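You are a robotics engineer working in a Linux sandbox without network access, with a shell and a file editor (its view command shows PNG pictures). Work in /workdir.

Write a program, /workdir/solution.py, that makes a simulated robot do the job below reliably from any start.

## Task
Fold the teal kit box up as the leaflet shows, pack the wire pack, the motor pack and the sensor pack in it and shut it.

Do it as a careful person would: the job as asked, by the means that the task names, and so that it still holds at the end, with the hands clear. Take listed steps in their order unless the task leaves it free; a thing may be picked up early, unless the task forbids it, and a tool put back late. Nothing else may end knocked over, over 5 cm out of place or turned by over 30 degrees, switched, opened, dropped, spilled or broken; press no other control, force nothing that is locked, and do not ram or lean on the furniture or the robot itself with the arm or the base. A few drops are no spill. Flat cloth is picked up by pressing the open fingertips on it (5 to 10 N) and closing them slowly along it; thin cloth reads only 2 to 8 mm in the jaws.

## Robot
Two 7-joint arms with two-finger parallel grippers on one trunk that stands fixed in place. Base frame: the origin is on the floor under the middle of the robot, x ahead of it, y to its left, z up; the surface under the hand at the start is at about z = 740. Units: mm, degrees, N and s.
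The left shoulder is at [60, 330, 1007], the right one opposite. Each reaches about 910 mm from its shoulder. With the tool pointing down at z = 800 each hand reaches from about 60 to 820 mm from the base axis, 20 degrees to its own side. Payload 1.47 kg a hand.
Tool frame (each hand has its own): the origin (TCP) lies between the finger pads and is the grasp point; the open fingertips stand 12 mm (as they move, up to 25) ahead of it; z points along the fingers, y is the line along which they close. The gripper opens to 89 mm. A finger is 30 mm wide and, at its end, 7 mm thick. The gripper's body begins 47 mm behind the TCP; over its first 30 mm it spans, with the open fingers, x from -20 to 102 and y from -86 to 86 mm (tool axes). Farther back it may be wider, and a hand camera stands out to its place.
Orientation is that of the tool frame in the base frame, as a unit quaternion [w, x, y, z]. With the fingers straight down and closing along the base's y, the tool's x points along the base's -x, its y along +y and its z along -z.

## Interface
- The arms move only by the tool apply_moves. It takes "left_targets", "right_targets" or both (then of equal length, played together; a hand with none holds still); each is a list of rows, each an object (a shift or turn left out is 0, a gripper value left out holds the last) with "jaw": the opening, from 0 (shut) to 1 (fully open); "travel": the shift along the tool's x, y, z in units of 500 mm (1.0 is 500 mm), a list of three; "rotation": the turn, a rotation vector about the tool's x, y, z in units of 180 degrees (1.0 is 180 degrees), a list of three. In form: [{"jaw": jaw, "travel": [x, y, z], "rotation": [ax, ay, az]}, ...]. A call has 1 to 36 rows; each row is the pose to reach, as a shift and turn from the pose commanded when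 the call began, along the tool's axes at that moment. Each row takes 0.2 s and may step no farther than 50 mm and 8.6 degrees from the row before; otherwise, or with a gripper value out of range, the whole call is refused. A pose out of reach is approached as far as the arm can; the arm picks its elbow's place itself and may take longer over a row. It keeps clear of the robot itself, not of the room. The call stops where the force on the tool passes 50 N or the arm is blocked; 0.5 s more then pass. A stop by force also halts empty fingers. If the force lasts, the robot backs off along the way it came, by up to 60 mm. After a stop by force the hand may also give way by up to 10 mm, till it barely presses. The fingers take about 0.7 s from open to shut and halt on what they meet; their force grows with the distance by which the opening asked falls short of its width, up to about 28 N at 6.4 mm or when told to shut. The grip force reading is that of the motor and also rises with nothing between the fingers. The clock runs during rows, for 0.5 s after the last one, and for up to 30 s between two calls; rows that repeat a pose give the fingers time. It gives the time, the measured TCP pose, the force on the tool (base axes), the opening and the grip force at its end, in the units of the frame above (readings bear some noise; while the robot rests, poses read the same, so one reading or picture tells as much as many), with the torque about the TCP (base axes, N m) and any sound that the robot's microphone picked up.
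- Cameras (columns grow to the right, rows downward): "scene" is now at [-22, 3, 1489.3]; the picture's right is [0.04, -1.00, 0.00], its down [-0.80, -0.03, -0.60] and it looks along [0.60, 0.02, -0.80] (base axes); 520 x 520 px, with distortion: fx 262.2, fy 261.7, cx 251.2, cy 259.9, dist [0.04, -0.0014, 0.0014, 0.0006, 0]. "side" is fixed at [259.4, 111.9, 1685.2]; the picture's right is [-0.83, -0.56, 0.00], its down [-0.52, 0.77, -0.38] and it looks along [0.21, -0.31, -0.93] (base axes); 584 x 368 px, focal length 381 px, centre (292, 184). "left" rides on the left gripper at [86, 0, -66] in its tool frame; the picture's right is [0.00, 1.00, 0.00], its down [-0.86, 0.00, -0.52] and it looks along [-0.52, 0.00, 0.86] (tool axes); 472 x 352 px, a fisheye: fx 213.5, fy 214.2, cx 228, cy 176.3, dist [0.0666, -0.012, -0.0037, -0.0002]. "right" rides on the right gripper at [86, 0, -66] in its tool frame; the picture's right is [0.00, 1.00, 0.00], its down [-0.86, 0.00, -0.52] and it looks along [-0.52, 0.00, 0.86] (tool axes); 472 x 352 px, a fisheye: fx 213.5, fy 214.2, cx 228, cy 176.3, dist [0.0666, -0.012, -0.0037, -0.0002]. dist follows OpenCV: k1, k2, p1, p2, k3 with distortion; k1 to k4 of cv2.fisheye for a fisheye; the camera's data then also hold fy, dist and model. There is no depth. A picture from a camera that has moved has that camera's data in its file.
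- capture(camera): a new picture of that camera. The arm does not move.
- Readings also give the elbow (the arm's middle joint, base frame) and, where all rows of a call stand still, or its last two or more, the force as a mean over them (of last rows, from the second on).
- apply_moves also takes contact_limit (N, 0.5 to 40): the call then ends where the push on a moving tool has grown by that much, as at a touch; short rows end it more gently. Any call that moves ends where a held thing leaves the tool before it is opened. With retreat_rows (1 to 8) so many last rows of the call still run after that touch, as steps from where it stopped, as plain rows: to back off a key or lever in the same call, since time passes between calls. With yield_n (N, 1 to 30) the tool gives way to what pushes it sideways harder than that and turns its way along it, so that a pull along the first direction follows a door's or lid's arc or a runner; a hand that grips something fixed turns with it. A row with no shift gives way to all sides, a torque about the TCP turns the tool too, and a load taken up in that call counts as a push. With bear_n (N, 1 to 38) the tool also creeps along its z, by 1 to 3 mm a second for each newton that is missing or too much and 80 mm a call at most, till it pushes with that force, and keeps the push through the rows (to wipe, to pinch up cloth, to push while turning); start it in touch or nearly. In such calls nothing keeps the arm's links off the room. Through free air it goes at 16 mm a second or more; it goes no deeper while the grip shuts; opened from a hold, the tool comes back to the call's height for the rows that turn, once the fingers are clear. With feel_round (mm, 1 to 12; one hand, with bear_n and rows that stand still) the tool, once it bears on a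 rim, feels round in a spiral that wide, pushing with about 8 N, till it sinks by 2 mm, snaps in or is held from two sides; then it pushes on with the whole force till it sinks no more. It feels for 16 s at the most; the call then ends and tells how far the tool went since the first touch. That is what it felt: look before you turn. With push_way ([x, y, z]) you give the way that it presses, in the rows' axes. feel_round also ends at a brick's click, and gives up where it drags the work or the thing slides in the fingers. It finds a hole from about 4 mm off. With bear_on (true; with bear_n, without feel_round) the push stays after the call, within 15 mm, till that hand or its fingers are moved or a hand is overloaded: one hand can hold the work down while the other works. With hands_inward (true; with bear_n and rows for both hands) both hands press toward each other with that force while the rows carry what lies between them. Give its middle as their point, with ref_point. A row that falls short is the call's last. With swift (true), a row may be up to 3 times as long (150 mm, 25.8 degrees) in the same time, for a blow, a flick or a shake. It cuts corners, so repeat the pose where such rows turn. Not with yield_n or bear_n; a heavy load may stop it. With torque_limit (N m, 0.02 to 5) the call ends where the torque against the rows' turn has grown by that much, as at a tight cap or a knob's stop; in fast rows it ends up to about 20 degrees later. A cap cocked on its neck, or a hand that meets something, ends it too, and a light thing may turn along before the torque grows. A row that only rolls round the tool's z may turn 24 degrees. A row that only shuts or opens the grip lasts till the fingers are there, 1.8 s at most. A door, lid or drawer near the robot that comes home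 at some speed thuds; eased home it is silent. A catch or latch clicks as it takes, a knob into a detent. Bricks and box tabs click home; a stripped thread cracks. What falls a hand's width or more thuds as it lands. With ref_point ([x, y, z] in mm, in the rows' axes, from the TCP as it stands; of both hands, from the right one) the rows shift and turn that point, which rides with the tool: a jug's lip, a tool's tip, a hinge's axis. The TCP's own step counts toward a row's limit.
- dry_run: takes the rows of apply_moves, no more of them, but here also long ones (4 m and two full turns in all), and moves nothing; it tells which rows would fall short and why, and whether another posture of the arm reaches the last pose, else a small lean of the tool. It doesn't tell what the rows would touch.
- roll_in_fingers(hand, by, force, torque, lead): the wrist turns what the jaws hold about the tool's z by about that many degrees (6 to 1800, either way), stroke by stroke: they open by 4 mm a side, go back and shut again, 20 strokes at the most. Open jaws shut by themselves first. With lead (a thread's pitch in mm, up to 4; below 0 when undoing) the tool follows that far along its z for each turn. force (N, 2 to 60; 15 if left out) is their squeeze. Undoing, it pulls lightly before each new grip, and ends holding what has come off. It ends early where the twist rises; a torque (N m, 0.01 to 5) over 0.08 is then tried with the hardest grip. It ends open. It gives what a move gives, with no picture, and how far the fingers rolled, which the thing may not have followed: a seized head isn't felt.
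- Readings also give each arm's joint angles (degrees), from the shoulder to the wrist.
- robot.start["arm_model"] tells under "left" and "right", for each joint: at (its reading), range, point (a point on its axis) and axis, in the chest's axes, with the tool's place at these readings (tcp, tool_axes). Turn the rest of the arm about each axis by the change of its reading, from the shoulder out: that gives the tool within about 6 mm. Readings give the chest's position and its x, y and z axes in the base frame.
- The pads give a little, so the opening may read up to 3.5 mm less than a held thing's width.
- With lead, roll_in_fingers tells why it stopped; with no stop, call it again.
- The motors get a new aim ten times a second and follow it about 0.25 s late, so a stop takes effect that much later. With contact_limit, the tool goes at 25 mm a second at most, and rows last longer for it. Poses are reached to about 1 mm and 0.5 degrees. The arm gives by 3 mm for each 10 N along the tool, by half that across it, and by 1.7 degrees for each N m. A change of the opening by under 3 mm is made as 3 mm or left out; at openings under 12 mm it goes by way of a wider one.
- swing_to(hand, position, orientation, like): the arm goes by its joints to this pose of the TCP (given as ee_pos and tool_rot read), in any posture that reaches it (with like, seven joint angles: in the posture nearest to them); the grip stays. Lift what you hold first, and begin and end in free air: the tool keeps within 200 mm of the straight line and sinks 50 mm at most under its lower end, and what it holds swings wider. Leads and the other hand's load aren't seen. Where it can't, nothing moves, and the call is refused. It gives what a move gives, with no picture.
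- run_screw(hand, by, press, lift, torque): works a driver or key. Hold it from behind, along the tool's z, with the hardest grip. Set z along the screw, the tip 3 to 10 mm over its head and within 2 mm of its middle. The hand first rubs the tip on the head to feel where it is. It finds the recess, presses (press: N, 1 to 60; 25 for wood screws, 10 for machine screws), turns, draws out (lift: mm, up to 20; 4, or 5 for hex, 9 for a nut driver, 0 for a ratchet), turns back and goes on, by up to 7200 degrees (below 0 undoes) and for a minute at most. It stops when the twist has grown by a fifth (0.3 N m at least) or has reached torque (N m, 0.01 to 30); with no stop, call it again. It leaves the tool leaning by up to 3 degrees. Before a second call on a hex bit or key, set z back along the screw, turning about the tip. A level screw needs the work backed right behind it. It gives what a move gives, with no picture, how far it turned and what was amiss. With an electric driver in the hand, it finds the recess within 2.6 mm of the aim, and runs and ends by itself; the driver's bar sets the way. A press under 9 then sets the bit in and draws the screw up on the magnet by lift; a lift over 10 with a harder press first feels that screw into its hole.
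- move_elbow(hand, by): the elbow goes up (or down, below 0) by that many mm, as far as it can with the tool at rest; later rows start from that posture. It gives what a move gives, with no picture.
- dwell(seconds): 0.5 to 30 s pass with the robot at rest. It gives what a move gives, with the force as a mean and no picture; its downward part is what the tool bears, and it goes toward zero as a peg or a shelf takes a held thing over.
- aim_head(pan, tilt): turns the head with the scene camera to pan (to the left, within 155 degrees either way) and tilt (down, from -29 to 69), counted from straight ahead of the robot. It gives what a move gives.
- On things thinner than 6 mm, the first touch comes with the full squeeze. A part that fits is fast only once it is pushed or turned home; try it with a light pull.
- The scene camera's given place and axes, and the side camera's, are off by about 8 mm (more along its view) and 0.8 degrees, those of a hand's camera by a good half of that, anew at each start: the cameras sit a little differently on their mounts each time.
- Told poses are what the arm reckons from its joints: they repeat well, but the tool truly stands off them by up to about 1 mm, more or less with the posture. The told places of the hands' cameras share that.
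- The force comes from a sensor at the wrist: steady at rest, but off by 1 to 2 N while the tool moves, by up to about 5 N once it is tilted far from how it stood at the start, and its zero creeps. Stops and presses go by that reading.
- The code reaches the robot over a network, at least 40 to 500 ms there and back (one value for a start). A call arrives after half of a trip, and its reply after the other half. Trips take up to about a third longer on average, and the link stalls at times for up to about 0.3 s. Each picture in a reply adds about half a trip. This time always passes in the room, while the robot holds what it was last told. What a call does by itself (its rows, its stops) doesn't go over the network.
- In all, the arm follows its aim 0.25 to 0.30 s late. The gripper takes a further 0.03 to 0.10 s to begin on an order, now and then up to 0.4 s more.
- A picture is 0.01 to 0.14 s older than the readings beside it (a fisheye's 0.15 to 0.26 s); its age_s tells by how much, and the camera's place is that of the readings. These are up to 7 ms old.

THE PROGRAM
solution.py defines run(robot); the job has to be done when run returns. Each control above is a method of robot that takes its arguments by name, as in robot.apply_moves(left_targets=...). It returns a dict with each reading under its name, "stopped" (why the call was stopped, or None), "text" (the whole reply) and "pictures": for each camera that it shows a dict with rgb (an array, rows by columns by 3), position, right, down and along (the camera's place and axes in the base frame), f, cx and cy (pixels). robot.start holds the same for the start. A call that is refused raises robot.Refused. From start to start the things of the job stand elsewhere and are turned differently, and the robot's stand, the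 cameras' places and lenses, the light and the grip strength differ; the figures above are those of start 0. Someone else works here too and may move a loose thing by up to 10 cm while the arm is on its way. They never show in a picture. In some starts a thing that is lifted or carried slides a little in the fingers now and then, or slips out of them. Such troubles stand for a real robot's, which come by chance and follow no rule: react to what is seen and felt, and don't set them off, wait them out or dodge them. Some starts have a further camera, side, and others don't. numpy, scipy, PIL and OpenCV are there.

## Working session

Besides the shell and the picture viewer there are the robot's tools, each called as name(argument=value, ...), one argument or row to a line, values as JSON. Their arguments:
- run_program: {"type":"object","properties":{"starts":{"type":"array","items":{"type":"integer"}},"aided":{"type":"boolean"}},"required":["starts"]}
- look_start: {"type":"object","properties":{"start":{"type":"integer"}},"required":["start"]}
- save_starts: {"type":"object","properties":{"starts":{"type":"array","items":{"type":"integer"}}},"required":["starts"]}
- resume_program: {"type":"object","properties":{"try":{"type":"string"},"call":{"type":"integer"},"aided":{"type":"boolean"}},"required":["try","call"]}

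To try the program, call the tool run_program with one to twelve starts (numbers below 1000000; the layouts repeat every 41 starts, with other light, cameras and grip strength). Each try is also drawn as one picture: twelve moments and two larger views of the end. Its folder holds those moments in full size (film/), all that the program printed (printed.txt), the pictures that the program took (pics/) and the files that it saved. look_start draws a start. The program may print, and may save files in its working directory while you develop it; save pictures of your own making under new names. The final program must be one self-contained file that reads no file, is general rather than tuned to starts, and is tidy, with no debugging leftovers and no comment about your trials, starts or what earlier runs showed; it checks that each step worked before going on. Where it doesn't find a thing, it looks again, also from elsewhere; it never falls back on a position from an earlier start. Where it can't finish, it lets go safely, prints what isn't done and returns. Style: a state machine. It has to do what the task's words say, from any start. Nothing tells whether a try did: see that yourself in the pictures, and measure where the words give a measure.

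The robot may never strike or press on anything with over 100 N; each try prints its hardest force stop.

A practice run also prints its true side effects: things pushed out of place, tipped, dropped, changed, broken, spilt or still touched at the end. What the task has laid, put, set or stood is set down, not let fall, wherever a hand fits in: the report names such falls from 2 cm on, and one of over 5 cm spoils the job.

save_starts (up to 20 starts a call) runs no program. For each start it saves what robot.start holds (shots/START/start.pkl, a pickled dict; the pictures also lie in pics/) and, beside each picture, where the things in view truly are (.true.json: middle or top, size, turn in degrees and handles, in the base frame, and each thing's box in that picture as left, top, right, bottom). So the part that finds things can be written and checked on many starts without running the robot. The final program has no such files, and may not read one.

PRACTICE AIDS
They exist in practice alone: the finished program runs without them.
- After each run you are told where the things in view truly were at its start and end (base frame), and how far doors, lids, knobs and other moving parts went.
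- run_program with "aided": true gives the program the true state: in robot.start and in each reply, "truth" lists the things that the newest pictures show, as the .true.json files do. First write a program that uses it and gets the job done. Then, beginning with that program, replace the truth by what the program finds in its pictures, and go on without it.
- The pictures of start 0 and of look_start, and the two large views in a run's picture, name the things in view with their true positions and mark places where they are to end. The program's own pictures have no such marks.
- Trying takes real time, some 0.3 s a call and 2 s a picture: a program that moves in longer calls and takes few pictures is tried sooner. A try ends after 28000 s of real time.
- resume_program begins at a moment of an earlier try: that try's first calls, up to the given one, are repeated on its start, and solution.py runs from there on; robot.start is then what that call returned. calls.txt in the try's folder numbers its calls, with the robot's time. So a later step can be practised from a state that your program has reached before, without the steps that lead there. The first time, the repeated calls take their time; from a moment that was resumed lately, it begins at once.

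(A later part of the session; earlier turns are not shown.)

```bash
cd /workdir && cat src/c_sight.py
```

```text
# ---------------------------------------------------------------- sight

class Camera:
    """A picture's camera; 'fix' shifts (mm) and turns (degrees) it on its mount."""

    def __init__(self, picture, fix):
        axes = np.array([picture[k] for k in ("right", "down", "along")], float)
        self.picture, self.eye = picture, picture["position"] + fix[:3] @ axes
        self.axes = Rotation.from_rotvec(np.radians(fix[3:])).as_matrix() @ axes

    def project(self, points):
        c = self.picture
        x, y, z = np.moveaxis((points - self.eye) @ self.axes.T, -1, 0)
        k = c.get("dist", np.zeros(5))
        if c.get("model") == "fisheye":
            r = np.hypot(x, y) + 1e-9
            t = np.arctan2(r, z)
            bent = t * np.polyval([k[3], k[2], k[1], k[0], 1], t * t)
            u, v, lost = x / r * bent, y / r * bent, t > 1.05
        else:
            u, v = x / np.maximum(z, 1), y / np.maximum(z, 1)
            r2 = u * u + v * v
            g, lost = np.polyval([k[4], k[1], k[0], 1], r2), r2 > 4
            u, v = (u * g + 2 * k[2] * u * v + k[3] * (r2 + 2 * u * u),
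                    v * g + k[2] * (r2 + 2 * v * v) + 2 * k[3] * u * v)
        return np.stack([c["cx"] + c["f"] * u, c["cy"] + c.get("fy", c["f"]) * v], -1), lost


class View:
    """One picture, balanced to neutral greys.

    'hand' is the pose of the hand that carries the camera, and 'bulk' lists balls that fill the arms in view."""

    def __init__(self, name, picture, fixes, hand=None, bulk=()):
        self.name, self.picture, self.fixes, self.hand, self.bulk = name, picture, fixes, hand, bulk
        rgb = np.asarray(picture["rgb"], np.float32)
        pale = rgb.min(2)
        grey = np.median(rgb[(pale >= np.percentile(pale, 70)) & (rgb.max(2) < 250)], 0)
        self.rgb = rgb * (180 / grey).astype(np.float32)
        r, g, b = np.moveaxis(cv2.GaussianBlur(self.rgb, (0, 0), 0.5), 2, 0)
        self.green = g - r
        self.tint = np.where((b < 1.35 * g + 4) & (b > 0.6 * g - 4), self.green / (g + 10), 0)
        self.colours = {"box": self.tint > 0.3,
                        "wire pack": (g - b > 0.25 * g + 8) & (g - b > 1.6 * (r - g)) & (r > g - 5),
                        "motor pack": (r - g > 0.2 * r + 10) & (np.abs(g - b) < 0.35 * (r - g)),
                        "sensor pack": (b - g > 0.15 * b + 8) & (b - g > 0.7 * (g - r))}

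    @property
    def camera(self):
        return Camera(self.picture, self.fixes[self.name])

    def pixels(self, points):
        """Where points show, and whether they do: within the picture and not behind the hand itself."""
        camera = self.camera
        uv, lost = camera.project(points)
        seen = ~lost & (uv > 3).all(-1) & (uv < np.array(self.rgb.shape[1::-1]) - 4).all(-1)
        if self.hand is not None:
            eye, ways = (camera.eye - self.hand.p) @ self.hand.R, (points - camera.eye) @ self.hand.R
            half, tip = self.hand.opening / 2, tip_reach(self.hand.opening)
            for x in (17, 0, -17):
                share = (x - eye[0]) / np.minimum(ways[..., 0], -1e-6)
                y, z = np.abs(eye[1] + ways[..., 1] * share), eye[2] + ways[..., 2] * share
                solid = (y < half + np.interp(z, [-45, -25, 10], [70, 30, 18])) & ((y > half - 6) | (z < -15))
                seen &= ~(solid & (share < 1) & (z < tip + 9))
        return uv, seen

    def unblocked(self, points):
        """Whether the sight lines to the points pass clear of the arms."""
        eye = self.camera.eye
        ways, clear = points - eye, np.ones(points.shape[:-1], bool)
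        for centre, radius in self.bulk:
            share = np.clip(ways @ (centre - eye) / (ways * ways).sum(-1), 0, 1)
            clear &= np.linalg.norm(eye + ways * share[..., None] - centre, axis=-1) > radius
        return clear

    def flatten(self, image, chart):
        """The image as it lies on the chart's plane, and where that plane is seen."""
        uv, seen = self.pixels(chart.points)
        uv = uv.astype(np.float32)
        return cv2.remap(image.astype(np.float32), uv[..., 0], uv[..., 1], cv2.INTER_LINEAR), seen

    def edges(self, box, reach, without=()):
        """Looks across the box's rim for the end of the teal, up to 'reach' pixels from where it should be."""
        eye = self.camera.eye
        points, normals, faces = box.rim(eye)
        uv, seen = self.pixels(points)
        seen &= self.unblocked(points) & np.array([name not in without for name in PANELS])[RIM_OWNER]
        along = self.pixels(points + np.cross(normals, faces))[0] - uv
        along /= np.linalg.norm(along, axis=1)[:, None] + 1e-9
        across = along[:, ::-1] * [1, -1]
        scale = ((self.pixels(points + normals)[0] - uv) * across).sum(1)
        across *= np.sign(scale)[:, None]
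        shares = box.crossings(eye, points - normals * 2)
        shares[np.arange(len(points)), RIM_OWNER] = np.inf
        beyond = points + normals * (3 / np.maximum(np.abs(scale), 0.1))[:, None]
        skyline = np.isinf(box.crossings(eye, beyond).min(1))
        cut_shows = RIM_CUT & (((eye - points) * normals).sum(1) > 0.5 * np.linalg.norm(eye - points, axis=1))
        due = np.flatnonzero(seen & (shares.min(1) > 0.99) & (np.abs(scale) > 0.08) & (skyline | cut_shows))

        steps = np.arange(-reach - 3, reach + 3.1, 0.5)
        line = uv[due, None] + across[due, None] * steps[:, None]
        green, tint = (sum(map_coordinates(image, (line + along[due, None] * d).T[::-1], order=1, mode="nearest")
                           for d in (-1, 0, 1)).T / 3 for image in (self.green, self.tint))
        drop = np.maximum(green[:, :-2] - green[:, 2:], 0)
        rows, mid = np.arange(len(due)), np.arange(6, len(steps) - 6)
        before = np.maximum(tint[:, mid - 3], tint[:, mid - 5])
        after = np.minimum(tint[:, mid + 1], np.minimum(tint[:, mid + 3], tint[:, mid + 5]))
        peak = (drop[:, mid - 1] >= drop[:, mid - 2]) & (drop[:, mid - 1] >= drop[:, mid])
        merit = np.where(peak & (before > 0.3) & (after < 0.65 * before),
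                         drop[:, mid - 1] * (1 - 0.5 * (steps[mid] / reach) ** 2), 0)
        best = mid[merit.argmax(1)] if len(due) else mid[:0]
        window = best[:, None] + np.arange(-2, 3)
        weights = drop[rows[:, None], window - 1] + 1e-6
        shift = (weights * steps[window]).sum(1) / weights.sum(1)
        found = merit.max(1) > 4
        return Edges(due, found, uv[due] + across[due] * shift[:, None], across[due], skyline[due])


class Edges:
    """The rim points that a view should show, and those of them that were found in it."""

    def __init__(self, due, found, pixels, across, skyline):
        self.due, self.which, self.pixels, self.across = due, due[found], pixels[found], across[found]
        self.trust = np.where(skyline[found], 1.0, 0.4) * np.where(RIM_CUT[self.which], 1.0, 0.5)

    def misses(self, box, camera):
        uv = camera.project(box.rim(camera.eye, self.which)[0])[0]
        return ((uv - self.pixels) * self.across).sum(1)


class Chart:
    """A grid on a level plane: rows run along the frame's x, columns along its y."""

    def __init__(self, frame, xs, ys, step, height=0.0):
        self.frame, self.step, self.corner = frame, step, vec(xs[0], ys[0])
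        x, y = np.meshgrid(np.arange(*xs, step), np.arange(*ys, step), indexing="ij")
        self.places = np.stack([x, y, np.full(x.shape, height)], -1)
        self.points = frame.world(self.places)

    def paint(self, outlines, margin=0.0):
        """The cells that outlines (in the base frame) cover, grown by the margin."""
        image = np.zeros(self.points.shape[:2], np.uint8)
        for outline in outlines:
            cells = (self.frame.local(outline)[:, :2] - self.corner)[:, ::-1] / self.step
            cv2.fillPoly(image, [np.round(cells * 16).astype(np.int32)], 1, shift=4)
        return self.clearance(image > 0) <= margin

    def read(self, image, points):
        cells = (self.frame.local(points)[:, :2] - self.corner) / self.step
        return map_coordinates(image, cells.T, order=1, mode="nearest")

    def clearance(self, taken):
        return np.minimum(cv2.distanceTransform((~taken).astype(np.uint8), cv2.DIST_L2, 5), 999) * self.step


def cast(eye, points, z):
    """Where the sight lines through the points meet the level z."""
    return eye + (points - eye) * ((z - eye[2]) / (points[:, 2] - eye[2]))[:, None]


def fit_box(views, box, creases=(), calibrate=False, reaches=(10, 5, 2.5, 2), slack=(60, 60, 20), without=()):
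    """Fits the box's place, the named creases and, if asked, the cameras' mounts to the views."""
    cameras = sorted({view.name for view in views}) if calibrate else []
    fixes, n = views[0].fixes, 3 + len(creases)
    state = np.concatenate([box.frame.o[:2], [box.frame.yaw], [box.angles[c] for c in creases]]
                           + [fixes[c] for c in cameras])
    prior = np.concatenate([state[:n], np.zeros(6 * len(cameras))])
    spread = np.concatenate([slack, [12] * len(creases)] + [[4, 4, 6, 0.5, 0.5, 0.5]] * len(cameras))

    def unpack(x):
        for i, c in enumerate(cameras):
            fixes[c] = x[n + 6 * i:n + 6 * i + 6].copy()
        return Box(Frame(x[0], x[1], box.frame.o[2], x[2]), {**box.angles, **dict(zip(creases, x[3:]))})

    def misses(x):
        trial = unpack(x)
        return np.concatenate([e.misses(trial, view.camera) for e, view in zip(edges, views)])

    for reach in reaches:
        edges = [view.edges(unpack(state), reach, without) for view in views]
        trust = np.concatenate([e.trust for e in edges])
        miss = misses(state)
        slopes = np.stack([(misses(state + d) - miss) / 0.01 for d in np.eye(len(state)) * 0.01], 1)
        step = np.zeros(len(state))
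        for width in (1.0, 0.5, 0.25, 0.25):
            weights = trust / (1 + ((miss + slopes @ step) / (width * reach)) ** 2)
            step = -np.linalg.solve(slopes.T * weights @ slopes + np.diag(1 / spread ** 2),
                                    slopes.T @ (weights * miss) + (state - prior) / spread ** 2)
        state = state + step
    return unpack(state)


def support(views, box, reach=2):
    """How many points of the box's rim the views should show, and how many of them they do."""
    edges = [view.edges(box, reach) for view in views]
    return sum(len(e.due) for e in edges), sum(len(e.which) for e in edges)


def agreement(views, box):
    due, found = support(views, box)
    return found / (due + 2)


def scan_crease(views, box, name):
    """The box with that crease at the angle which the views bear out best; in doubt, at the one expected."""
    def merit(trial):
        due, found = support(views, trial, 3)
        return 1.5 * found - 0.5 * due - min(0.3 * abs(trial.angles[name] - box.angles[name]), 7)

    angles = range(-40 if name.endswith("ear") else 0, 97, 4)
    return max([box, *(box.folded({name: float(a)}) for a in angles)], key=merit)


def scan_lid(views, box, table):
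    """The box with its back wall and lid at those angles whose outline covers the teal in the views best."""
    chart = Chart(box.frame, (-170, 171), (-400, 260), 3.0)
    clear = table.headroom(chart.points) > 0
    sights = [(view.camera.eye, *view.flatten(view.colours["box"], chart), view.unblocked(chart.points) & clear)
              for view in views]

    def mismatch(trial):
        wrong = sum(((chart.paint([cast(eye, o, box.frame.o[2]) for o in trial.outlines()]) != (teal > 0.5))
                     & seen & free).sum() for eye, teal, seen, free in sights)
        return wrong + 2 * sum(abs(trial.angles[name] - box.angles[name]) for name in SHUT)

    return min((box.folded({"back wall": back, "lid": lid, "flap": 90 if back + lid > 160 else 62})
                for back in range(0, 91, 6) for lid in range(0, 91, 6)), key=mismatch)


def search_box(view, box, turns):
    """Searches the whole table top for the box's shape, tried at the given turns from its last heading."""
    z, step = box.frame.o[2], 5.0
    chart = Chart(Frame(0, 0, z, 0), (-200, 1250), (-1000, 850), step)
    teal, seen = view.flatten(view.colours["box"], chart)
    scene = np.where(seen, teal - 0.4, 0).astype(np.float32)
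    stencil = Chart(Frame(*box.frame.o, 0), (-340, 341), (-340, 341), step)
    best = -np.inf, box
    for yaw in box.frame.yaw + np.asarray(turns):
        shadows = [cast(view.camera.eye, o, z) for o in Box(Frame(*box.frame.o, yaw), box.angles).outlines()]
        shape = 2.0 * stencil.paint(shadows) - stencil.paint(shadows, 15)
        _, merit, _, (column, row) = cv2.minMaxLoc(cv2.matchTemplate(scene, shape.astype(np.float32), cv2.TM_CCORR))
        if merit > best[0]:
            x, y = chart.corner - stencil.corner + vec(row, column) * step
            best = merit, Box(Frame(x, y, z, yaw), box.angles)
    return best[1]


def find_pack(view, name, near, radius):
    """The pack's frame, and by how much the outline of its colour misfits; None where it doesn't show."""
    length, width, height = PACKS[name]
    step = max(1.0, radius / 200)
    chart = Chart(Frame(*near, 0), (-radius, radius), (-radius, radius), step, height)
    colour, seen = view.flatten(view.colours[name], chart)
    size = int(8 / step) | 1
    mask = cv2.morphologyEx(((colour > 0.5) & seen).astype(np.uint8), cv2.MORPH_CLOSE, np.ones((size, size), np.uint8))
    count, labels, stats, _ = cv2.connectedComponentsWithStats(mask)
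    ways = np.stack([cosd(np.arange(0, 360, 10)), sind(np.arange(0, 360, 10))])
    eye, open_view, best = view.camera.eye, chart.clearance(~seen) > 3 * step, None
    for i in range(1, count):
        if not 0.3 < stats[i, cv2.CC_STAT_AREA] * step ** 2 / (length * width) < 3:
            continue
        cells = chart.points[labels == i][:, :2]
        extent, cut_off = (cells @ ways).max(0), ~open_view[labels == i][(cells @ ways).argmax(0)]

        def misfit(x):
            foot = pack_rim(name, Frame(x[0], x[1], near[2], x[2]))
            excess = (np.vstack([foot, cast(eye, foot, near[2] + height)])[:, :2] @ ways).max(0) + x[3] - extent
            return np.append(np.where(cut_off & (excess > 0), 0.05 * excess, excess), x[3])

        for yaw in (0, 60, 120):
            result = least_squares(misfit, [*cells.mean(0), yaw, 0], max_nfev=15)
            error = np.sqrt(np.mean(result.fun ** 2)) + 0.3 * abs(result.x[3]) + 8 * cut_off.mean()
            if best is None or error < best[1]:
                best = Frame(result.x[0], result.x[1], near[2], result.x[2]), error
    return best
```

```bash
cd /workdir && cat src/d_room.py src/e_arms.py
```

```text
# ---------------------------------------------------------------- the table

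class Table:
    """The table's near left corner as a frame (x away from the robot, y to the left), and what stands on it."""

    DEPTH = 545

    def __init__(self, view, box):
        self.frame = self.find_corner(view, box)
        self.chart = Chart(self.frame, (-260, 560), (-1000, 260), 4.0)
        self.leaflet = self.find_leaflet(view, box)

    @staticmethod
    def shades(view, box, chart):
        """The plane's log brightness and hue, and where they can be judged: off the box and the packs."""
        rgb, seen = view.flatten(view.rgb, chart)
        kit = sum(view.flatten(mask, chart)[0] for mask in view.colours.values()) > 0.3
        logs = np.log(cv2.GaussianBlur(rgb, (0, 0), 1.0) + 8)
        return logs.mean(2), logs[..., 0] - logs[..., 2], seen & (chart.clearance(kit) > 12)

    def find_corner(self, view, box):
        chart = Chart(Frame(*box.frame.o, 0), (-720, 721), (-720, 721), 4.0)
        light, hue, valid = self.shades(view, box, chart)
        ring = valid & chart.paint(box.outlines(), 45) & (light > np.percentile(light[valid], 40))
        like = (np.abs(hue - np.median(hue[ring])) < 0.13) & (np.abs(light - np.median(light[ring])) < 0.45)
        layers, middle = np.dstack([light, hue, valid, like]).astype(np.float32), len(light) // 2

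        def steps(yaw):
            turned = cv2.warpAffine(layers, cv2.getRotationMatrix2D((middle, middle), -yaw, 1), light.shape)
            return [self.step_map(np.swapaxes(turned, 0, axis)[::way]) for axis, way in ((0, 1), (1, -1))]

        def near_edge(yaw):
            merit = steps(yaw)[0][middle - 85:middle, middle - 100:middle + 100].sum(1)
            return merit.max(), yaw, middle - 85 + merit.argmax()

        rough = max(near_edge(yaw) for yaw in range(-60, 61, 2))[1]
        _, yaw, row = max(near_edge(rough + d) for d in np.arange(-1.5, 1.6, 0.5))
        merit = steps(yaw)[1][:middle - 25, row + 5:row + 80].mean(1)
        strong = np.flatnonzero(merit > 0.7 * merit.max())
        column = strong[strong > strong[-1] - 4].mean()
        return Frame(*Frame(*box.frame.o, yaw).world(vec(row - middle, middle - column, 0) * chart.step), yaw)

    @staticmethod
    def step_map(layers):
        """How clearly the table begins at each cell, going down the rows."""
        before, after = np.roll(layers, 2, 0), np.roll(layers, -2, 0)
        step = np.abs(after[..., 0] - before[..., 0]) + 1.5 * np.abs(after[..., 1] - before[..., 1])
        top = np.roll(layers[..., 3], -5, 0) * np.roll(layers[..., 3], -8, 0)
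        return np.minimum(step / 0.15, 0.9 + step / 5) * np.minimum(before[..., 2], after[..., 2]) * top

    def find_leaflet(self, view, box):
        """The foot line of the leaflet's stand, which faces the near edge: its depth and its two ends."""
        light, _, _ = self.shades(view, box, self.chart)
        x, y, _ = np.moveaxis(self.chart.places, -1, 0)
        packs = sum(view.flatten(view.colours[name], self.chart)[0] for name in PACKS) > 0.3
        free = ~self.chart.paint(box.outlines(), 20) & (self.chart.clearance(packs) > 20)
        free &= view.pixels(self.chart.points)[1] & (x > 200) & (y < -30) & (y > -900)
        rough = (np.hypot(*np.gradient(light)) > 0.02) & free
        rough = cv2.morphologyEx(rough.astype(np.uint8), cv2.MORPH_CLOSE, np.ones((15, 15), np.uint8))
        rough = cv2.morphologyEx(rough, cv2.MORPH_OPEN, np.ones((8, 40), np.uint8))
        count, labels, stats, _ = cv2.connectedComponentsWithStats(rough)
        need(count > 1, "the leaflet doesn't show")
        stand = labels == 1 + stats[1:, cv2.CC_STAT_AREA].argmax()
        depth = x[stand].min()
        foot = stand & (x < depth + 60)
        return depth, y[foot].min(), y[foot].max()

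    def footing(self, points):
        """How far each point lies inside the near and left edges; the top's front face looks like more table."""
        x, y, _ = np.moveaxis(self.frame.local(points), -1, 0)
        return np.minimum(x - 15, -y)

    def headroom(self, points):
        """How far each point keeps from the wall behind the table and from the leaflet, which leans back."""
        x, y, z = np.moveaxis(self.frame.local(points), -1, 0)
        depth, right, left = self.leaflet
        return np.minimum(self.DEPTH - x, np.max([depth + 8 + 0.6 * z - x, y - left + 15, right + 15 - y], 0))


class Station:
    """What a stage of the work asks of the box's place, in the box's frame.

    'carried' must lie on the table and 'room' be free. Each task lists the ways to do it, and each way
    the wrists' places: hand, x, y and the camera's heading. A station that isn't 'turned' keeps the box's heading."""

    def __init__(self, carried, room, tasks, turned=True):
        self.carried, self.room = (np.array([(x, y, 0.0) for x, y in points]) for points in (carried, room))
        self.tasks, self.turned = tasks, turned

    def cost(self, table, arms, origins, yaw):
        M, slant = turn(UP, yaw), abs(wrap(yaw - table.frame.yaw))
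        off = np.maximum(0, -table.footing(origins[..., None, :] + self.carried @ M.T)).max(-1)
        foul = np.maximum(0, -table.headroom(origins[..., None, :] + self.room @ M.T)).max(-1)
        strains = [np.min([arms.effort(way, origins, yaw) for way in task], 0) for task in self.tasks]
        return np.sqrt((3 * off) ** 2 + (4 * foul) ** 2 + sum(strains)) + 5 * self.turned * max(0, slant - 33)

    def best(self, table, arms, now):
        """The place for the box, which is the present one if that will do."""
        origins = Chart(table.frame, (60, 330), (-700, -60), 5.0).points.reshape(-1, 3)
        detour = (0.02 if self.turned else 0.3) * np.linalg.norm(origins - now.o, axis=1)
        choices = []
        for yaw in table.frame.yaw + np.arange(-30, 31, 3) if self.turned else [now.yaw]:
            costs = np.mean([self.cost(table, arms, origins + d, yaw) for d in (EX * 8, EX * -8, EY * 8, EY * -8)], 0)
            i = np.argmin(costs + detour)
            choices.append((costs[i] + detour[i] + 0.3 * abs(yaw - table.frame.yaw), costs[i], Frame(*origins[i], yaw)))
        _, cost, frame = min(choices, key=lambda choice: choice[0])
        return now if self.cost(table, arms, now.o, now.yaw) < cost + (12 if self.turned else 30) else frame


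def either_hand(name):
    """The two ways to fold a side or wing. The cameras point to the hands' own sides, but a leaning hand's ahead."""
    (x, y, _), (hold, lean) = FOLDS[name][0], HOLDS[name]
    return [[(a, 2 * x, y, 90 * HANDS[a]), (b, hold, y + 270 * sind(lean) * HANDS[b], 0 if lean else 90 * HANDS[b])]
            for a, b in permutations(HANDS)]


FIRST_SIDE = {f"{side} side": Station(carried=[(150 * sx, -12), (150 * sx, 12), (-70 * sx, 0)],
                                      room=[(160 * sx, -20), (160 * sx, 20), (130 * sx, 0)],
                                      tasks=[either_hand(f"{side} side")], turned=False)
              for side, sx in SIDES.items()}
WALLS = Station(carried=[(-145, -20), (-145, 20), (150, 0), (-20, 195), (20, 195), (-20, -235)],
                room=[(-165, -135), (-165, 135), (-25, 215), (25, 215), (165, 135), (165, 0), (165, -135),
                      (130, -240), (70, -305), (-70, -305), (-130, -240)],
                tasks=[either_hand("near side"), either_hand("far side"),
                       [[("right", -87, -110, -90), ("right", 87, -110, 90), ("left", 45, 128, 0)]],
                       [[("left", -87, 110, 90), ("left", 87, 110, -90), ("right", 0, -190, 0)]]])
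WINGS = Station(carried=[(-138, -225), (-138, -185), (-86, 75), (86, 75)],
                room=[(-90, 75), (90, 75), (155, -180), (155, -230), (70, -330), (-70, -330), (-155, -205)],
                tasks=[either_hand("near wing"), either_hand("far wing"),
                       [[("right", 0, -340, 0), ("left", 0, -80, 0)]]])
LID = Station(carried=[(-90, -200), (-86, 75), (86, 75)],
              room=[(-90, 75), (120, 75), (120, -305), (-90, -305)],
              tasks=[[[("right", -82, -370, 90), ("right", -82, 76, 90), ("right", 0, -505, 0)]],
                     [[("left", 0, 285, -90), ("left", 0, 324, 0)]]])
# ---------------------------------------------------------------- the arms

class Setback(Exception):
    """A step did not go as it should."""


def need(condition, trouble):
    if not condition:
        raise Setback(trouble)


class Arms:
    """Moves along absolute poses, and keeps track of what the robot was last told."""

    def __init__(self, robot):
        self.robot, self.reply, self.heard = robot, robot.start, ""
        self.told = {hand: self.pose(hand) for hand in HANDS}
        chest, axes = np.array(robot.start["chest position"]), np.array(robot.start["chest axes"])
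        self.shoulders = {hand: chest + robot.start["arm_model"][hand]["point"][0] @ axes for hand in HANDS}

    def pose(self, hand):
        w, x, y, z = self.reply[hand + "_tool_rot"]
        return Pose(self.reply[hand + "_ee_pos"], Rotation.from_quat([x, y, z, w]).as_matrix(),
                    self.reply[hand + "_opening"])

    def force(self, hand):
        return np.array(self.reply[hand + "_wrist_force"], float)

    def bulk(self, hand):
        """Balls that roughly fill the hand and its forearm."""
        q, half = self.pose(hand), self.pose(hand).opening / 2
        balls = (((0, 0, 5), 15 + half), ((0, 0, -25), 22 + half), ((0, 0, -90), 70), ((85, 0, -75), 40),
                 ((0, 0, -170), 55))
        forearm = np.linspace(q.p - q.R[:, 2] * 246, self.reply[hand + "_elbow"], 6)
        return [(q.p + q.R @ centre, radius) for centre, radius in balls] + [(centre, 55) for centre in forearm]

    def give(self, hand, push):
        """How far to aim past a contact for the springy arm to push on it with that force."""
        out = unit((self.told[hand].p - self.shoulders[hand]) * [1, 1, 0])
        return push * [0.56, 0.56, 0.44] + 0.18 * (out * push[2] + UP * (out @ push))

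    def strain(self, hand, wrist, camera):
        """By how much an upright hand there, with its camera on that heading, is out of easy reach."""
        x, y = np.moveaxis(wrist[..., :2] - self.shoulders[hand][:2], -1, 0)
        distance, twist = np.hypot(x, y), np.abs(camera - np.degrees(np.arctan2(y, x)))
        return np.maximum(0, np.maximum(280 - distance, 1.5 * (distance - 670))) + 4 * np.maximum(0, twist - 162)

    def into_reach(self, hand, point):
        """The level shift that brings a point well within the hand's reach."""
        out = (point - self.shoulders[hand]) * [1, 1, 0]
        return unit(out) * (np.clip(norm(out), 330, 630) - norm(out))

    def effort(self, way, origins, yaw):
        """The strain of a way to do a task, with the box at these origins and that heading."""
        places = [(hand, origins + turn(UP, yaw) @ vec(x, y, 0), wrap(2 * yaw) / 2 + camera)
                  for hand, x, y, camera in way]
        return (sum(self.strain(*place) ** 2 for place in places)
                + sum(self.crowding(hand, wrist, places[0][1]) ** 2 for hand, wrist, _ in places if hand != way[0][0]))

    def crowding(self, hand, wrist, intruder):
        """By how much the other hand, which rises as it works, comes too close under this arm."""
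        arm, off = ((p - self.shoulders[hand])[..., :2] for p in (wrist, intruder))
        share = np.clip((arm * off).sum(-1) / (arm * arm).sum(-1), 0, 1)
        return 2 * np.maximum(0, 105 - np.linalg.norm(off - arm * share[..., None], axis=-1))

    def resync(self, hand):
        self.told[hand] = self.pose(hand).opened(self.told[hand].opening)

    def take(self, reply):
        self.reply = reply
        self.heard += " ".join(re.findall(r"heard: (.*)", reply["text"]))

    def rows(self, hand, poses):
        start = self.told[hand]
        return [{"travel": (start.R.T @ (q.p - start.p) / 500).tolist(),
                 "rotation": (start.swivel(q) / np.pi).tolist(),
                 "jaw": float(np.clip(q.opening / OPEN, 0, 1))} for q in poses]

    def path(self, hand, poses, step):
        poses = [self.told[hand], *poses]
        return [q for a, b in zip(poses, poses[1:]) for q in a.towards(b, step)]

    def play(self, tracks, carrying=False, **options):
        """Runs the hands' tracks together; tells whether a touch that was asked for ended them."""
        while n := max(len(track) for track in tracks.values()):
            tracks = {hand: track + track[-1:] * (n - len(track)) for hand, track in tracks.items()}
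            count, before = min(n, 24), dict(self.told)
            rows = {hand + "_targets": self.rows(hand, track[:count]) for hand, track in tracks.items()}
            self.take(self.robot.apply_moves(**rows, **options))
            stop = self.reply["stopped"]
            if not stop:
                self.told.update({hand: track[count - 1] for hand, track in tracks.items()})
                tracks = {hand: track[count:] for hand, track in tracks.items()}
                continue
            row = re.search(r"row (\d+)", stop)
            done = min(int(row[1]), count) - 1 if row else count - 1
            for hand in HANDS:
                self.told[hand] = self.pose(hand).opened((tracks[hand][done] if hand in tracks else before[hand]).opening)
            if "as much as was asked" in stop:
                return True
            need("held thing" in stop and not carrying, stop)
            tracks = {hand: self.path(hand, tracks[hand][done:] if hand in tracks else [before[hand]], 45)
                      for hand in HANDS}
        return False

    def move(self, hand, *poses, step=35.0, rest=0, **options):
        track = self.path(hand, poses, step)
        return self.play({hand: track + track[-1:] * rest}, **options)

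    def bumps(self, hand, *poses, step=25.0, **options):
        """Moves with care and tells whether something stopped the hand; one touch alone may be a mere jolt."""
        return all(self.move(hand, *way, step=step, contact_limit=4, **options) for way in (poses, poses[-1:]))

    def travel(self, goals, **options):
        """Takes the hands through free air in step, turning each the way its wrist allows, and sees them arrive."""
        for _ in range(3):
            legs = {}
            for hand, goal in goals.items():
                start, halfway = self.told[hand], self.told[hand].between(goal, 0.5)
                first, last = (wrap(heading(q.R[:, 0]) + 35 * HANDS[hand]) for q in (start, goal))
                if abs(last - first) > 150:
                    halfway.R = turn(UP, (last - first) / 2) @ start.R
                legs[hand] = (start, halfway), (halfway, goal)
            n = max(len(a.towards(b, 42)) for pair in legs.values() for a, b in pair)
            self.play({hand: [q for a, b in pair for q in a.towards(b, 42, n)] + [goals[hand]]
                       for hand, pair in legs.items()}, **options)
            for hand in goals:
                self.resync(hand)
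            if all(self.told[hand].near(goal, 4, 2) for hand, goal in goals.items()):
                return
        raise Setback("a hand can't get to its place")

    def swing(self, hand, pose):
        """Goes by the joints to a pose, into the plain posture with the elbow over the arm's plane."""
        first = -HANDS[hand] * heading(pose.p - self.shoulders[hand])
        last = wrap(first + HANDS[hand] * heading(pose.R[:, 0]))
        x, y, z, w = Rotation.from_matrix(pose.R).as_quat()
        self.take(self.robot.swing_to(hand=hand, position=pose.p.tolist(), orientation=[w, x, y, z],
                                      like=[first, -15, 0, 130, 0, 65, last]))
        self.resync(hand)

    def wait(self, seconds):
        self.take(self.robot.dwell(seconds=seconds))

    def press(self, hand, spot, force):
        """Comes down on the spot and stays there, pushing straight down with that force."""
        need(not self.bumps(hand, spot.shifted(UP * 7)), "something is in the way")
        self.move(hand, spot.shifted(UP * 4), rest=1)
        idle = self.force(hand)
        self.resync(hand)
        aim = spot.shifted(self.give(hand, DOWN * force * 0.75))
        for _ in range(5):
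            self.move(hand, aim, step=4, rest=1)
            felt = self.force(hand) - idle
            if felt[2] > 0.87 * force and norm(felt[:2]) < 4:
                break
            aim = aim.shifted(self.give(hand, 0.9 * (felt - UP * force)))
        need(felt[2] > 0.7 * force and abs(self.pose(hand).p[2] - spot.p[2]) < 5, "the hand found no hold")

    def lift_off(self, hand, height):
        here = self.pose(hand).opened(self.told[hand].opening)
        self.play({hand: self.path(hand, [here.shifted(UP * 3)], 6)
                   + here.shifted(UP * 3).towards(here.shifted(UP * height), 30)})


class Crease:
    """Poses for folding a panel about its crease: r runs outwards from the crease, z up from the table."""

    def __init__(self, frame, at, out, camera, length):
        self.frame, self.at, self.out, self.camera, self.length = frame, vec(*at), out, camera, length

    def pad(self, r, z, opening, tilt):
        """The end of the outer finger's pad at r, z, with the hand leaning outwards."""
        across = self.out * cosd(tilt) - UP * sind(tilt)
        return self.frame.pose(self.at + self.out * r + UP * z - across * opening / 2,
                               leaning(self.out, tilt), self.camera, opening)

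    def tip(self, r, z, tilt):
        """The leading corner of the shut fingers at r, z."""
        return self.pad(r + 7 * cosd(tilt), z - 7 * sind(tilt), 0, tilt)

    @staticmethod
    def face(angle, rho):
        """The point on the panel's outer face that is rho from the crease."""
        return (rho * cosd(angle) + CARD / 2 * sind(angle), CARD / 2 + rho * sind(angle) - CARD / 2 * cosd(angle))

    def behind(self, angle, tilt, depth):
        """The shut fingers against the panel's outer face, reaching that far past its edge."""
        if angle >= 90 - tilt:
            return self.tip(*self.face(angle, self.length - depth), tilt)
        r, z = self.face(angle, self.length)
        depth = min(depth, z - 6)
        return self.tip(r - depth * sind(tilt), z - depth * cosd(tilt), tilt)

    def pry(self, arms, hand, top, push=12, opening=45, tilt=6, wait=0):
        """Lifts the panel off the table by the friction of a pad on its edge; tells whether the pad kept it."""
        out = self.frame.way(self.out)

        def beside(gap, z):
            return self.pad(self.length + gap, z, opening, tilt)

        def at(angle):
            along, normal = out * cosd(angle) + UP * sind(angle), UP * cosd(angle) - out * sind(angle)
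            r, h = self.face(angle, self.length - further)
            load = normal * np.interp(angle, [0, 12], [1, 3.3]) - along * push
            return self.pad(r - z * sind(angle), h + z * cosd(angle), opening, tilt).shifted(arms.give(hand, load))

        z, further = 7 * sind(tilt) - 0.5, 0.0
        arms.move(hand, *[beside(6 + rise * sind(tilt), z + rise) for rise in (70, 12, 4)], rest=1)
        idle = arms.force(hand)
        arms.resync(hand)
        for _ in range(6):
            arms.move(hand, beside(6, z), step=4, rest=1)
            borne = (arms.force(hand) - idle)[2]
            if 0.6 < borne < 3.5:
                z += max(0, borne - 1) / 2.4
                break
            z += (borne - 2) / 3 if borne > 0.6 else -0.8
        else:
            z = 7 * sind(tilt)
        arms.move(hand, beside(-1.5, z), step=3)
        for _ in range(6):
            arms.move(hand, at(0), step=3, rest=1)
            pushed = (arms.force(hand) - idle) @ out
            if pushed > push - 2:
                break
            further += min(3, (push - pushed) * 0.56)
        need(pushed > push / 2, "the finger missed the edge")
        for angles in np.array_split(np.linspace(0, top, 19)[1:], 6):
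            further += np.clip(0.4 * (push - 1 - pushed), -1, 1.5)
            arms.move(hand, *map(at, angles))
            pushed = (arms.force(hand) - idle) @ (out * cosd(angles[-1]) + UP * sind(angles[-1]))
        if wait:
            arms.wait(wait)
        arms.move(hand, *map(at, np.linspace(top, top / 2, 4)[1:]))
        arms.move(hand, beside(14, self.face(top / 2, self.length)[1] + 4), step=12)
        return pushed > 3

    def overbend(self, arms, hand, start, end, wait, tilts=(12, 20), depth=7):
        """Pushes the raised panel over and holds it there, so that it springs back only part of the way."""
        def at(angle):
            return self.behind(angle, np.interp(angle, [26, 110], tilts), np.interp(angle, [100, 135], [12, depth]))

        out = self.frame.way(self.out)
        arms.move(hand, at(start).shifted(out * 12), at(start).shifted(out * 8), rest=2)
        arms.resync(hand)
        arms.move(hand, *map(at, np.linspace(start, end, 12)), step=12, rest=4)
        aim = at(end)
        for _ in range(4):
            miss = at(end).p - arms.pose(hand).p
            if miss @ (UP * cosd(end) - out * sind(end)) < 1.5:
                break
            aim = aim.shifted(miss * 0.8)
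            arms.move(hand, aim, step=4, rest=4)
        arms.wait(wait)
        back = 0.57 * end - 18
        arms.move(hand, *map(at, np.linspace(end, back, 7)[1:]), at(back).shifted(UP * 60), step=20)


class Lid:
    """Poses for shutting the lid, given the angles of the back wall's and the lid's creases."""

    def __init__(self, frame):
        self.frame, self.back = frame, Crease(frame, (0, -71.5, 0), -EY, EX, 53)
        self.on_wall = frame.pose((0, 65 - 15 * cosd(58), 54 + 15 * sind(58)), leaning(EY, 58), -EY, 0)

    def on_pack(self, x):
        return self.frame.pose((x, 8, CARD + PACKS["sensor pack"][2] + 7 * sind(30)), leaning(EY, 30), EX, 0)

    @classmethod
    def rise(cls, box):
        """How steeply the lid's end stands over the back wall's crease."""
        _, y, z = cls.point(box.angles["back wall"], box.angles["lid"], 133, 0)
        return heading((-71.5 - y, z))

    @staticmethod
    def point(back, lid, rho, inward):
        """The point that is rho along the lid and that far off its inner side."""
        a = back + lid
        return vec(0, -71.5 - 51.5 * cosd(back) - rho * cosd(a) + inward * sind(a),
                   CARD / 2 + 51.5 * sind(back) + rho * sind(a) + inward * cosd(a))

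    def wing(self, back, lid, opening, short=0):
        """The fingers astride the near wing, or that far short of it."""
        fingers = leaning(EY, back + lid - 38)
        tip = self.point(back, lid, 68, 16) - EX * 82 - fingers * short
        return self.frame.pose(tip, fingers, EY, CARD).opened(opening)

    def push(self, back, lid, tilt, rho=105):
        """The shut fingers against the lid's outer face."""
        off = CARD / 2 + 7 * abs(sind(back + lid + tilt))
        return self.frame.pose(self.point(back, lid, rho, -off), leaning(-EY, tilt), EX, 0)

    def clamp(self, lid, gap=0.5):
        """One finger on the lid and one behind the back wall."""
        p, q = self.point(90, lid, 60, -CARD / 2), vec(0, -73 - gap, 29)
        return self.frame.pose((p + q) / 2, leaning(-EY, heading((p - q)[1:])), EX, norm(p - q))

    def tuck(self, lid, flap, rho, tilt, gap=0):
        """The shut fingers against the flap's outer face."""
        off = CARD / 2 + gap
        p = self.point(90, lid, 133 + rho * cosd(flap) + off * sind(flap), rho * sind(flap) - off * cosd(flap))
        return self.frame.pose(p + (EY * cosd(tilt) - UP * sind(tilt)) * 7, leaning(EY, tilt), EX, 0)
```

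```bash
cd /workdir && sed -n 1,330p src/f_job.py
```

```text
# ---------------------------------------------------------------- the job

class Job:
    """The states of the job. Each does one step, looks at what came of it and names the state to follow."""

    def __init__(self, robot):
        self.robot, self.arms = robot, Arms(robot)
        self.fixes = {name: np.zeros(6) for name in ("scene", *HANDS)}
        self.box, self.table = Box(Frame(400, 0, 740, 0)), None
        self.packs, self.packed = {}, {}
        self.bends, self.unsure, self.scene, self.retry = {}, [], None, None

    # ------------------------------------------------------------ looking

    def view(self, name):
        picture = self.robot.capture(camera=name)["pictures"][name]
        return View(name, picture, self.fixes, self.arms.pose(name) if name in HANDS else None,
                    [ball for hand in HANDS if hand != name for ball in self.arms.bulk(hand)])

    def lookout(self, hand):
        """The hand's camera over the middle line of the box, at the hand's own end of it, looking inwards."""
        side, yaw = HANDS[hand], wrap(2 * self.box.frame.yaw) / 2
        distance = 285 if side < 0 and self.unsure == ["flap"] else 225
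        height = 240 if side < 0 and Lid.rise(self.box) > 10 else 180
        eye = Frame(*self.box.frame.world((0, -40, 0)), yaw).world((0, distance * side, 0))
        pose = Frame(*eye, np.clip(yaw + 90 * side, -90, 90)).pose((-100, 0, height), leaning(EX, 10), EX, 20)
        return pose.shifted(self.arms.into_reach(hand, pose.p))

    def expect(self, angles):
        """Notes how creases should stand after the work that is begun; the next look measures them."""
        self.box = self.box.folded(angles)
        self.unsure = [name for name in PANELS if name in angles or name in self.unsure]

    def measure(self, views, box):
        """Fits the box's place to the views, and the creases that were worked on."""
        if "lid" in self.unsure:
            box = scan_lid(views, fit_box(views, box, without=COVER), self.table)
        else:
            box = fit_box(views, box)
            for name in self.unsure:
                box = scan_crease(views, box, name)
        return fit_box(views, box, self.unsure, reaches=(4, 3, 2))

    def look(self, *guesses):
        """Measures the box with both hands' cameras; returns the loose packs that show."""
        self.arms.travel({hand: self.lookout(hand) for hand in HANDS})
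        views = [self.view(hand) for hand in HANDS]
        box = max((self.measure(views, guess) for guess in (self.box, *guesses)), key=lambda b: agreement(views, b))
        need(agreement(views, box) > 0.52, "the box isn't where it was")
        self.box, self.unsure = box, []
        return self.spot_packs(views)

    def glance(self, hand):
        """Makes sure from where the hand is that the box has stayed put."""
        views = [self.view(hand)]
        box = fit_box(views, self.box, reaches=(6, 3, 2), slack=(3, 3, 1))
        need(agreement(views, box) > 0.4 and norm(box.frame.o - self.box.frame.o) < 8, "the box has moved")
        self.box = box

    def clear_view(self):
        """Draws the hands up and aside, out of the head's view, and the arms into their plain posture."""
        arms, z = self.arms, self.box.frame.o[2]
        goals = {hand: Frame(400, 260 * side, z, 0).pose((0, 0, 330), DOWN, EX, 40) for hand, side in HANDS.items()}
        with suppress(Setback):
            arms.travel({hand: q.shifted(UP * max(0, z + 280 - q.p[2])) for hand, q in arms.told.items()})
            arms.travel({hand: Pose(goals[hand].p, q.R, 40) for hand, q in arms.told.items()})
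        for hand in HANDS:
            arms.swing(hand, goals[hand])

    def spot_packs(self, views):
        """Notes where the loose packs are, by the view that shows each best; returns those that were seen."""
        seen = {}
        for name in PACKS:
            if name not in self.packed:
                near, radius = (self.packs[name].o, 150) if name in self.packs else (self.box.frame.o, 600)
                sightings = [s for view in views if (s := find_pack(view, name, near, radius)) and s[1] < 9]
                if sightings:
                    seen[name] = min(sightings, key=lambda s: s[1])[0]
        self.packs.update(seen)
        return seen

    # ------------------------------------------------------------ moving things

    def easiest(self, choices):
        """Of pairs of a hand and its poses, the one that is easiest to reach."""
        def effort(choice):
            hand, poses = choice
            headings = np.unwrap([heading(q.R[:, 0]) for q in poses], period=360)
            return (max(self.arms.strain(hand, q.p, h) for q, h in zip(poses, headings))
                    + 0.03 * np.abs(headings).max() + 0.01 * norm(poses[0].p - self.arms.shoulders[hand]))
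        return min(choices, key=effort)

    def route(self, goal):
        """The box's way to the goal, drawn back from the leaflet where it turns."""
        now, pivot = self.box.frame, vec(0, -50, 0)
        change, frames = wrap(goal.yaw - now.yaw), []
        for t in np.linspace(0, 1, 5 + int(abs(change) / 7)):
            yaw = now.yaw + change * t
            o = now.world(pivot) * (1 - t) + goal.world(pivot) * t - turn(UP, yaw) @ pivot
            corners = np.concatenate(Box(Frame(*o, yaw), self.box.angles).outlines())
            back = max(0, 8 - self.table.headroom(corners).min()) if 0 < t < 1 else 0
            frames.append(Frame(*o - self.table.frame.way(EX) * back, yaw))
        return frames

    def settle(self, station):
        """Slides the box to where the hands can work on it, and puts aside the packs that are in the way."""
        for _ in range(10):
            goal = station.best(self.table, self.arms, self.box.frame)
            route = self.route(goal)
            needed = [goal.world(station.room)] + [o for f in route for o in Box(f, self.box.angles).outlines()]
            free = self.table.chart.clearance(self.table.chart.paint(needed))
            blocking = [name for name, frame in self.packs.items()
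                        if self.table.chart.read(free, pack_rim(name, frame)).min() < 8]
            if blocking:
                self.put_aside(blocking, free)
            elif goal is self.box.frame:
                return
            else:
                self.slide(route)
            self.look()
        raise Setback("the box can't be brought to its place")

    def slide(self, route):
        """Slides the box by a standing side wall; while there is none, drags it under the fingertips."""
        walls = [sx for side, sx in SIDES.items() if self.box.angles[f"{side} side"] > 70]
        if walls:
            hand, poses = self.easiest([(hand, [f.pose((87.5 * sx, 0, 30), DOWN, EY * way, CARD) for f in route])
                                        for hand in HANDS for sx in walls for way in (1, -1)])
            self.arms.travel({hand: poses[0].opened(30).shifted(UP * 70), other(hand): self.aside(other(hand))})
            self.glance(hand)
            need(not self.arms.bumps(hand, poses[0].opened(30)), "a finger landed on the wall")
            self.arms.move(hand, poses[0].opened(0), rest=3)
            need(1 < self.arms.pose(hand).opening < 6, "the grip on the wall failed")
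            self.box = Box(route[-1], self.box.angles)
            self.arms.move(hand, *[q.opened(0).shifted(UP * 0.5) for q in poses], poses[-1].opened(0), step=15, rest=1)
            self.arms.move(hand, poses[-1].opened(30), rest=2)
        else:
            spot = Frame(*route[0].o, 0).pose((0, 0, CARD), DOWN, EX, 0)
            hand, _ = self.easiest([(hand, [spot]) for hand in HANDS])
            self.arms.travel({hand: spot.shifted(UP * 70), other(hand): self.aside(other(hand))})
            self.arms.press(hand, spot, 14)
            way = route[-1].o - route[0].o
            stroke = unit(way) * min(1.5 * norm(way) + 4, 100)
            self.box = Box(Frame(*route[0].o + stroke * 0.6, route[0].yaw), self.box.angles)
            self.arms.move(hand, self.arms.told[hand].shifted(stroke), step=4.5, bear_n=14)
        self.arms.lift_off(hand, 80)

    def aside(self, hand):
        return Frame(380, 440 * HANDS[hand] - 100, self.box.frame.o[2], 0).pose((0, 0, 260), DOWN, EX, 40)

    def room_around(self, name):
        """How far each place on the table is from the other packs and from the box's standing walls."""
        chart = self.table.chart
        others = [pack_rim(n, frame) for n, frame in self.packs.items() if n != name]
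        others += [self.box.frame.world(rim) for rim in self.packed.values()]
        walls = [o for o in self.box.outlines() if o[:, 2].max() > chart.frame.o[2] + 8]
        return np.minimum(chart.clearance(chart.paint(others)), chart.clearance(chart.paint(walls)) - 5)

    def grips(self, name, choices):
        """The ways to grip the pack, by its ends or across, each with the room that the hand has there."""
        free = self.room_around(name)
        for lengthwise, way in product(choices, (1, -1)):
            span = PACKS[name][0 if lengthwise else 1]
            q = self.packs[name].pose((0, 0, GRIP_HEIGHT), DOWN, (EY if lengthwise else EX) * way, span)
            fingers = q.tip + vec(*product((-15, 0, 15), (-span / 2 - 13, span / 2 + 13), [0])) @ q.R.T
            body = q.p + vec((112, -30, -55), (112, 30, -55), (0, -88, -70), (0, 88, -70)) @ q.R.T
            yield min(self.table.chart.read(free, fingers).min() - 1,
                      self.table.headroom(np.vstack([body, fingers])).min()), q

    def best_grip(self, name, choices):
        """The hand that suits best, the room for its grip, and that grip."""
        def drawback(choice):
            hand, room, q = choice
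            yaw = heading(q.R[:, 0])
            return (500 * (room <= 0) + 3 * max(0, 15 - room) + self.arms.strain(hand, q.p, yaw)
                    + 0.05 * abs(yaw + 20 * HANDS[hand]))

        return min(((hand, *grip) for grip in self.grips(name, choices) for hand in HANDS), key=drawback)

    def draw_in(self, name):
        """Pulls the pack closer with the shut fingers behind it, if it lies beyond the reach of an upright hand."""
        arms, pack = self.arms, self.packs[name]
        hand = min(HANDS, key=lambda h: norm(pack.o - arms.shoulders[h]))
        ray = Frame(*arms.shoulders[hand][:2], pack.o[2], heading(pack.o - arms.shoulders[hand]))
        if ray.local(pack.o)[0] > 690:
            poses = [ray.pose((r, 0, 11), leaning(-EX, (r - 670) / 4.2), EY * HANDS[hand], 0)
                     for r in np.linspace(ray.local(pack_rim(name, pack))[:, 0].max() + 30, 675, 6)]
            arms.travel({hand: poses[0].shifted(UP * 70), other(hand): self.aside(other(hand))})
            need(not arms.bumps(hand, poses[0]), f"a finger landed on the {name}")
            self.packs[name] = Frame(*ray.world((640, 0, 0)), pack.yaw)
            arms.move(hand, *poses, poses[-1].shifted(ray.way(EX * 12)), step=12)
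            arms.lift_off(hand, 90)

    def pick(self, name, choices):
        """Takes the pack, found anew from close above it; returns the hand and its grip on the pack."""
        self.draw_in(name)
        hand, room, grip = self.best_grip(name, choices)
        for _ in range(3):
            hover = grip.opened(min(OPEN, grip.opening + 24)).shifted(UP * 90)
            self.arms.travel({hand: hover, other(hand): self.aside(other(hand))})
            seen = find_pack(self.view(hand), name, self.packs[name].o, 170)
            need(seen and seen[1] < 5, f"the {name} isn't where it was")
            self.packs[name], planned = seen[0], grip
            room, grip = min(self.grips(name, choices), key=lambda way: norm(planned.swivel(way[1])))
            if grip.near(planned, 20, 20):
                break
        need(room > 0, f"there is no room to grip the {name}")
        around = grip.opened(min(OPEN, grip.opening + 10 + 2 * min(room, 7)))
        self.arms.move(hand, around.shifted(UP * 70))
        need(not self.arms.bumps(hand, around), f"a finger landed on the {name}")
        self.arms.move(hand, grip.opened(grip.opening - 6), rest=4)
        need(self.holding(hand, grip), f"the grip on the {name} failed")
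        return hand, grip

    def holding(self, hand, grip):
        return -4.5 < self.arms.pose(hand).opening - grip.opening < 3

    def set_down(self, name, hand, target, level):
        """Takes the held pack at that level over to the target pose and sets it down there by touch."""
        tight, here = target.opened(target.opening - 6), self.arms.told[hand]
        self.arms.move(hand, here.shifted(UP * (level - here.p[2])), step=20, carrying=True)
        self.arms.travel({hand: tight.shifted(UP * (level - target.p[2]))}, carrying=True)
        need(self.holding(hand, target), f"the {name} slipped out")
        self.arms.bumps(hand, tight.shifted(DOWN * 4), step=8, carrying=True)
        landed = self.arms.pose(hand)
        need(self.holding(hand, target), f"the {name} slipped out")
        need(landed.p[2] < target.p[2] + 14, f"the {name} met something on its way down")
        self.arms.move(hand, landed.opened(target.opening + 8), rest=2)
        self.arms.lift_off(hand, 90)

    def carry(self, name, hand, grip, target):
        """Sets the held pack down at the target; where that fails, back where it came from."""
        level = grip.p[2] + 64
        try:
            self.set_down(name, hand, target, level)
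        except Setback:
            if self.holding(hand, grip):
                self.set_down(name, hand, grip, level)
            raise

    def put_aside(self, names, free):
        """Moves the one of these packs that is easiest to grip to the nearest place that is out of the way."""
        choices = {name: (False, True) if PACKS[name][0] < 70 else (False,) for name in names}
        name = max(names, key=lambda n: self.best_grip(n, choices[n])[1])
        hand, grip = self.pick(name, choices[name])
        points, (length, width, _) = self.table.chart.points, PACKS[name]
        reach = np.hypot(length, width) / 2
        margin = np.min([free - reach - 15, self.room_around(name) - reach - 28,
                         self.table.footing(points) - reach - 5, self.table.headroom(points) - reach - 55,
                         self.table.headroom(points + self.table.frame.way((125, 0, 85)))], 0)
        effort = (20 * np.maximum(0, -margin) + 5 * self.arms.strain(hand, points, 0)
                  + 0.2 * np.linalg.norm(points - self.packs[name].o, axis=-1))
        place = Frame(*points[np.unravel_index(effort.argmin(), effort.shape)], self.table.frame.yaw)
        self.carry(name, hand, grip, place.pose((0, 0, GRIP_HEIGHT), DOWN, EX, grip.opening))
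        self.packs[name] = Frame(*place.o, place.yaw + (90 if grip.opening > width else 0))

    # ------------------------------------------------------------ folding

    def short_of(self, name, angle):
        """Whether a panel needs more folding; each time that it was bent again, a little less will do."""
        return self.box.angles[name] < angle - 1.5 * len(self.bends.get(name, [])[1:])

    def fold_up(self, name, aim, holder, spot, camera, stage, wait=10):
        """Folds a panel up while the other hand holds the card down, further each time that it falls short."""
        worker, angle, bends = other(holder), self.box.angles[name], self.bends.setdefault(name, [])
        at, out, length = FOLDS[name]
        end = 12 + aim / 0.64
        if bends and angle > 40:
            end, wait = min(bends[-1] + (aim - angle) / 0.64, end + 5), 2 * wait
        self.arms.travel({holder: spot.shifted(UP * 80), worker: stage})
        self.arms.press(holder, spot, 38)
        self.arms.travel({worker: Crease(self.box.frame, at, out, camera, length).pad(length + 6, 100, 45, 6)})
        self.glance(worker)
        crease = Crease(self.box.frame, at, out, camera, length)
        self.expect({name: aim} | {child: self.box.angles[child] for child in PANELS if PANELS[child].parent == name})
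        if angle < 28:
            crease.pry(self.arms, worker, 72)
        else:
            self.arms.move(worker, crease.pad(length + 6, 100, 0, 12))
        bends.append(end)
        crease.overbend(self.arms, worker, max(26, angle - 10), end, wait)
        self.arms.move(worker, stage.opened(0))
        self.arms.lift_off(holder, 100)

    def fold_across(self, name, aim):
        """Folds a side or a wing with whichever hand reaches it better."""
        (x, y, _), (hold, lean), frame = FOLDS[name][0], HOLDS[name], self.box.frame
        worker = min(either_hand(name),
                     key=lambda way: self.arms.effort(way, frame.o, frame.yaw) + (way[0][0] == "left"))[0][0]
        camera = EY * HANDS[worker] * np.sign(cosd(frame.yaw))
        spot = frame.pose((hold, y, CARD + 7 * sind(lean)), leaning(-camera, lean), EX if lean else -camera, 0)
        stage = frame.pose(vec(np.sign(x) * 60, y, 130) + camera * 170, DOWN, camera, 45)
        self.fold_up(name, aim, other(worker), spot, camera, stage)

    def twist_ear(self, hand, side, end):
        """Straddles the ear with the fingers and swings it round its upright crease."""
        sx, sy, name = SIDES[side], ENDS[end], f"{side} {end} ear"
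        start = self.box.angles[name] if self.box.angles[name] > 20 else 0

        def at(angle, z=36, opening=7):
            way = vec(-sx * sind(angle), sy * cosd(angle), 0)
            hinge = vec(sx * np.interp(angle, [90, 140], [87, 83]), 68 * sy, z)
            return self.box.frame.pose(hinge + way * 42, DOWN, -sx * way, opening)

        self.arms.travel({hand: at(start - 12, 100, 60)})
        self.glance(hand)
        need(not self.arms.bumps(hand, at(start - 12, 36, 60)), f"a finger landed on the {name}")
        self.expect({name: 82, f"{side} side": 85})
        self.arms.move(hand, at(start, 36, 30), at(start), rest=2)
        self.arms.move(hand, *map(at, np.linspace(start, 152, 12)[1:]), step=15)
        self.arms.wait(2)
        self.arms.move(hand, at(130), at(110), at(85), at(78, 36, 20), at(78, 100, 20), step=20)

    def hold_floor(self):
        """The right hand holds the floor down, leaning clear of the left hand's work on the front."""
        spot = self.box.frame.pose((0, -40, CARD + 7 * sind(20)), leaning(-EY, 20), EX, 0)
        self.arms.travel({"right": spot.shifted(UP * 90), "left": self.box.frame.pose((0, 160, 130), DOWN, EX, 45)})
        self.arms.press("right", spot, 36)
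        self.glance("left")

    def roll_over(self, crease):
        """Keeps the front wall upright with one finger while the other rolls the inner wall over and down."""
        def vee(inner, front, rho):
            r, z = crease.face(front, rho)
            dr = r - (51 * cosd(front) - 7 + 32 * cosd(inner) + 1.5 * sind(inner))
            dz = 1.5 + 51 * sind(front) + 32 * sind(inner) - 1.5 * cosd(inner) - z
            return crease.pad(r, z, np.hypot(dr, dz), heading((dr, dz)))

        self.arms.move("left", crease.pad(62, 10, 85, 35), rest=1)
        self.arms.resync("left")
```

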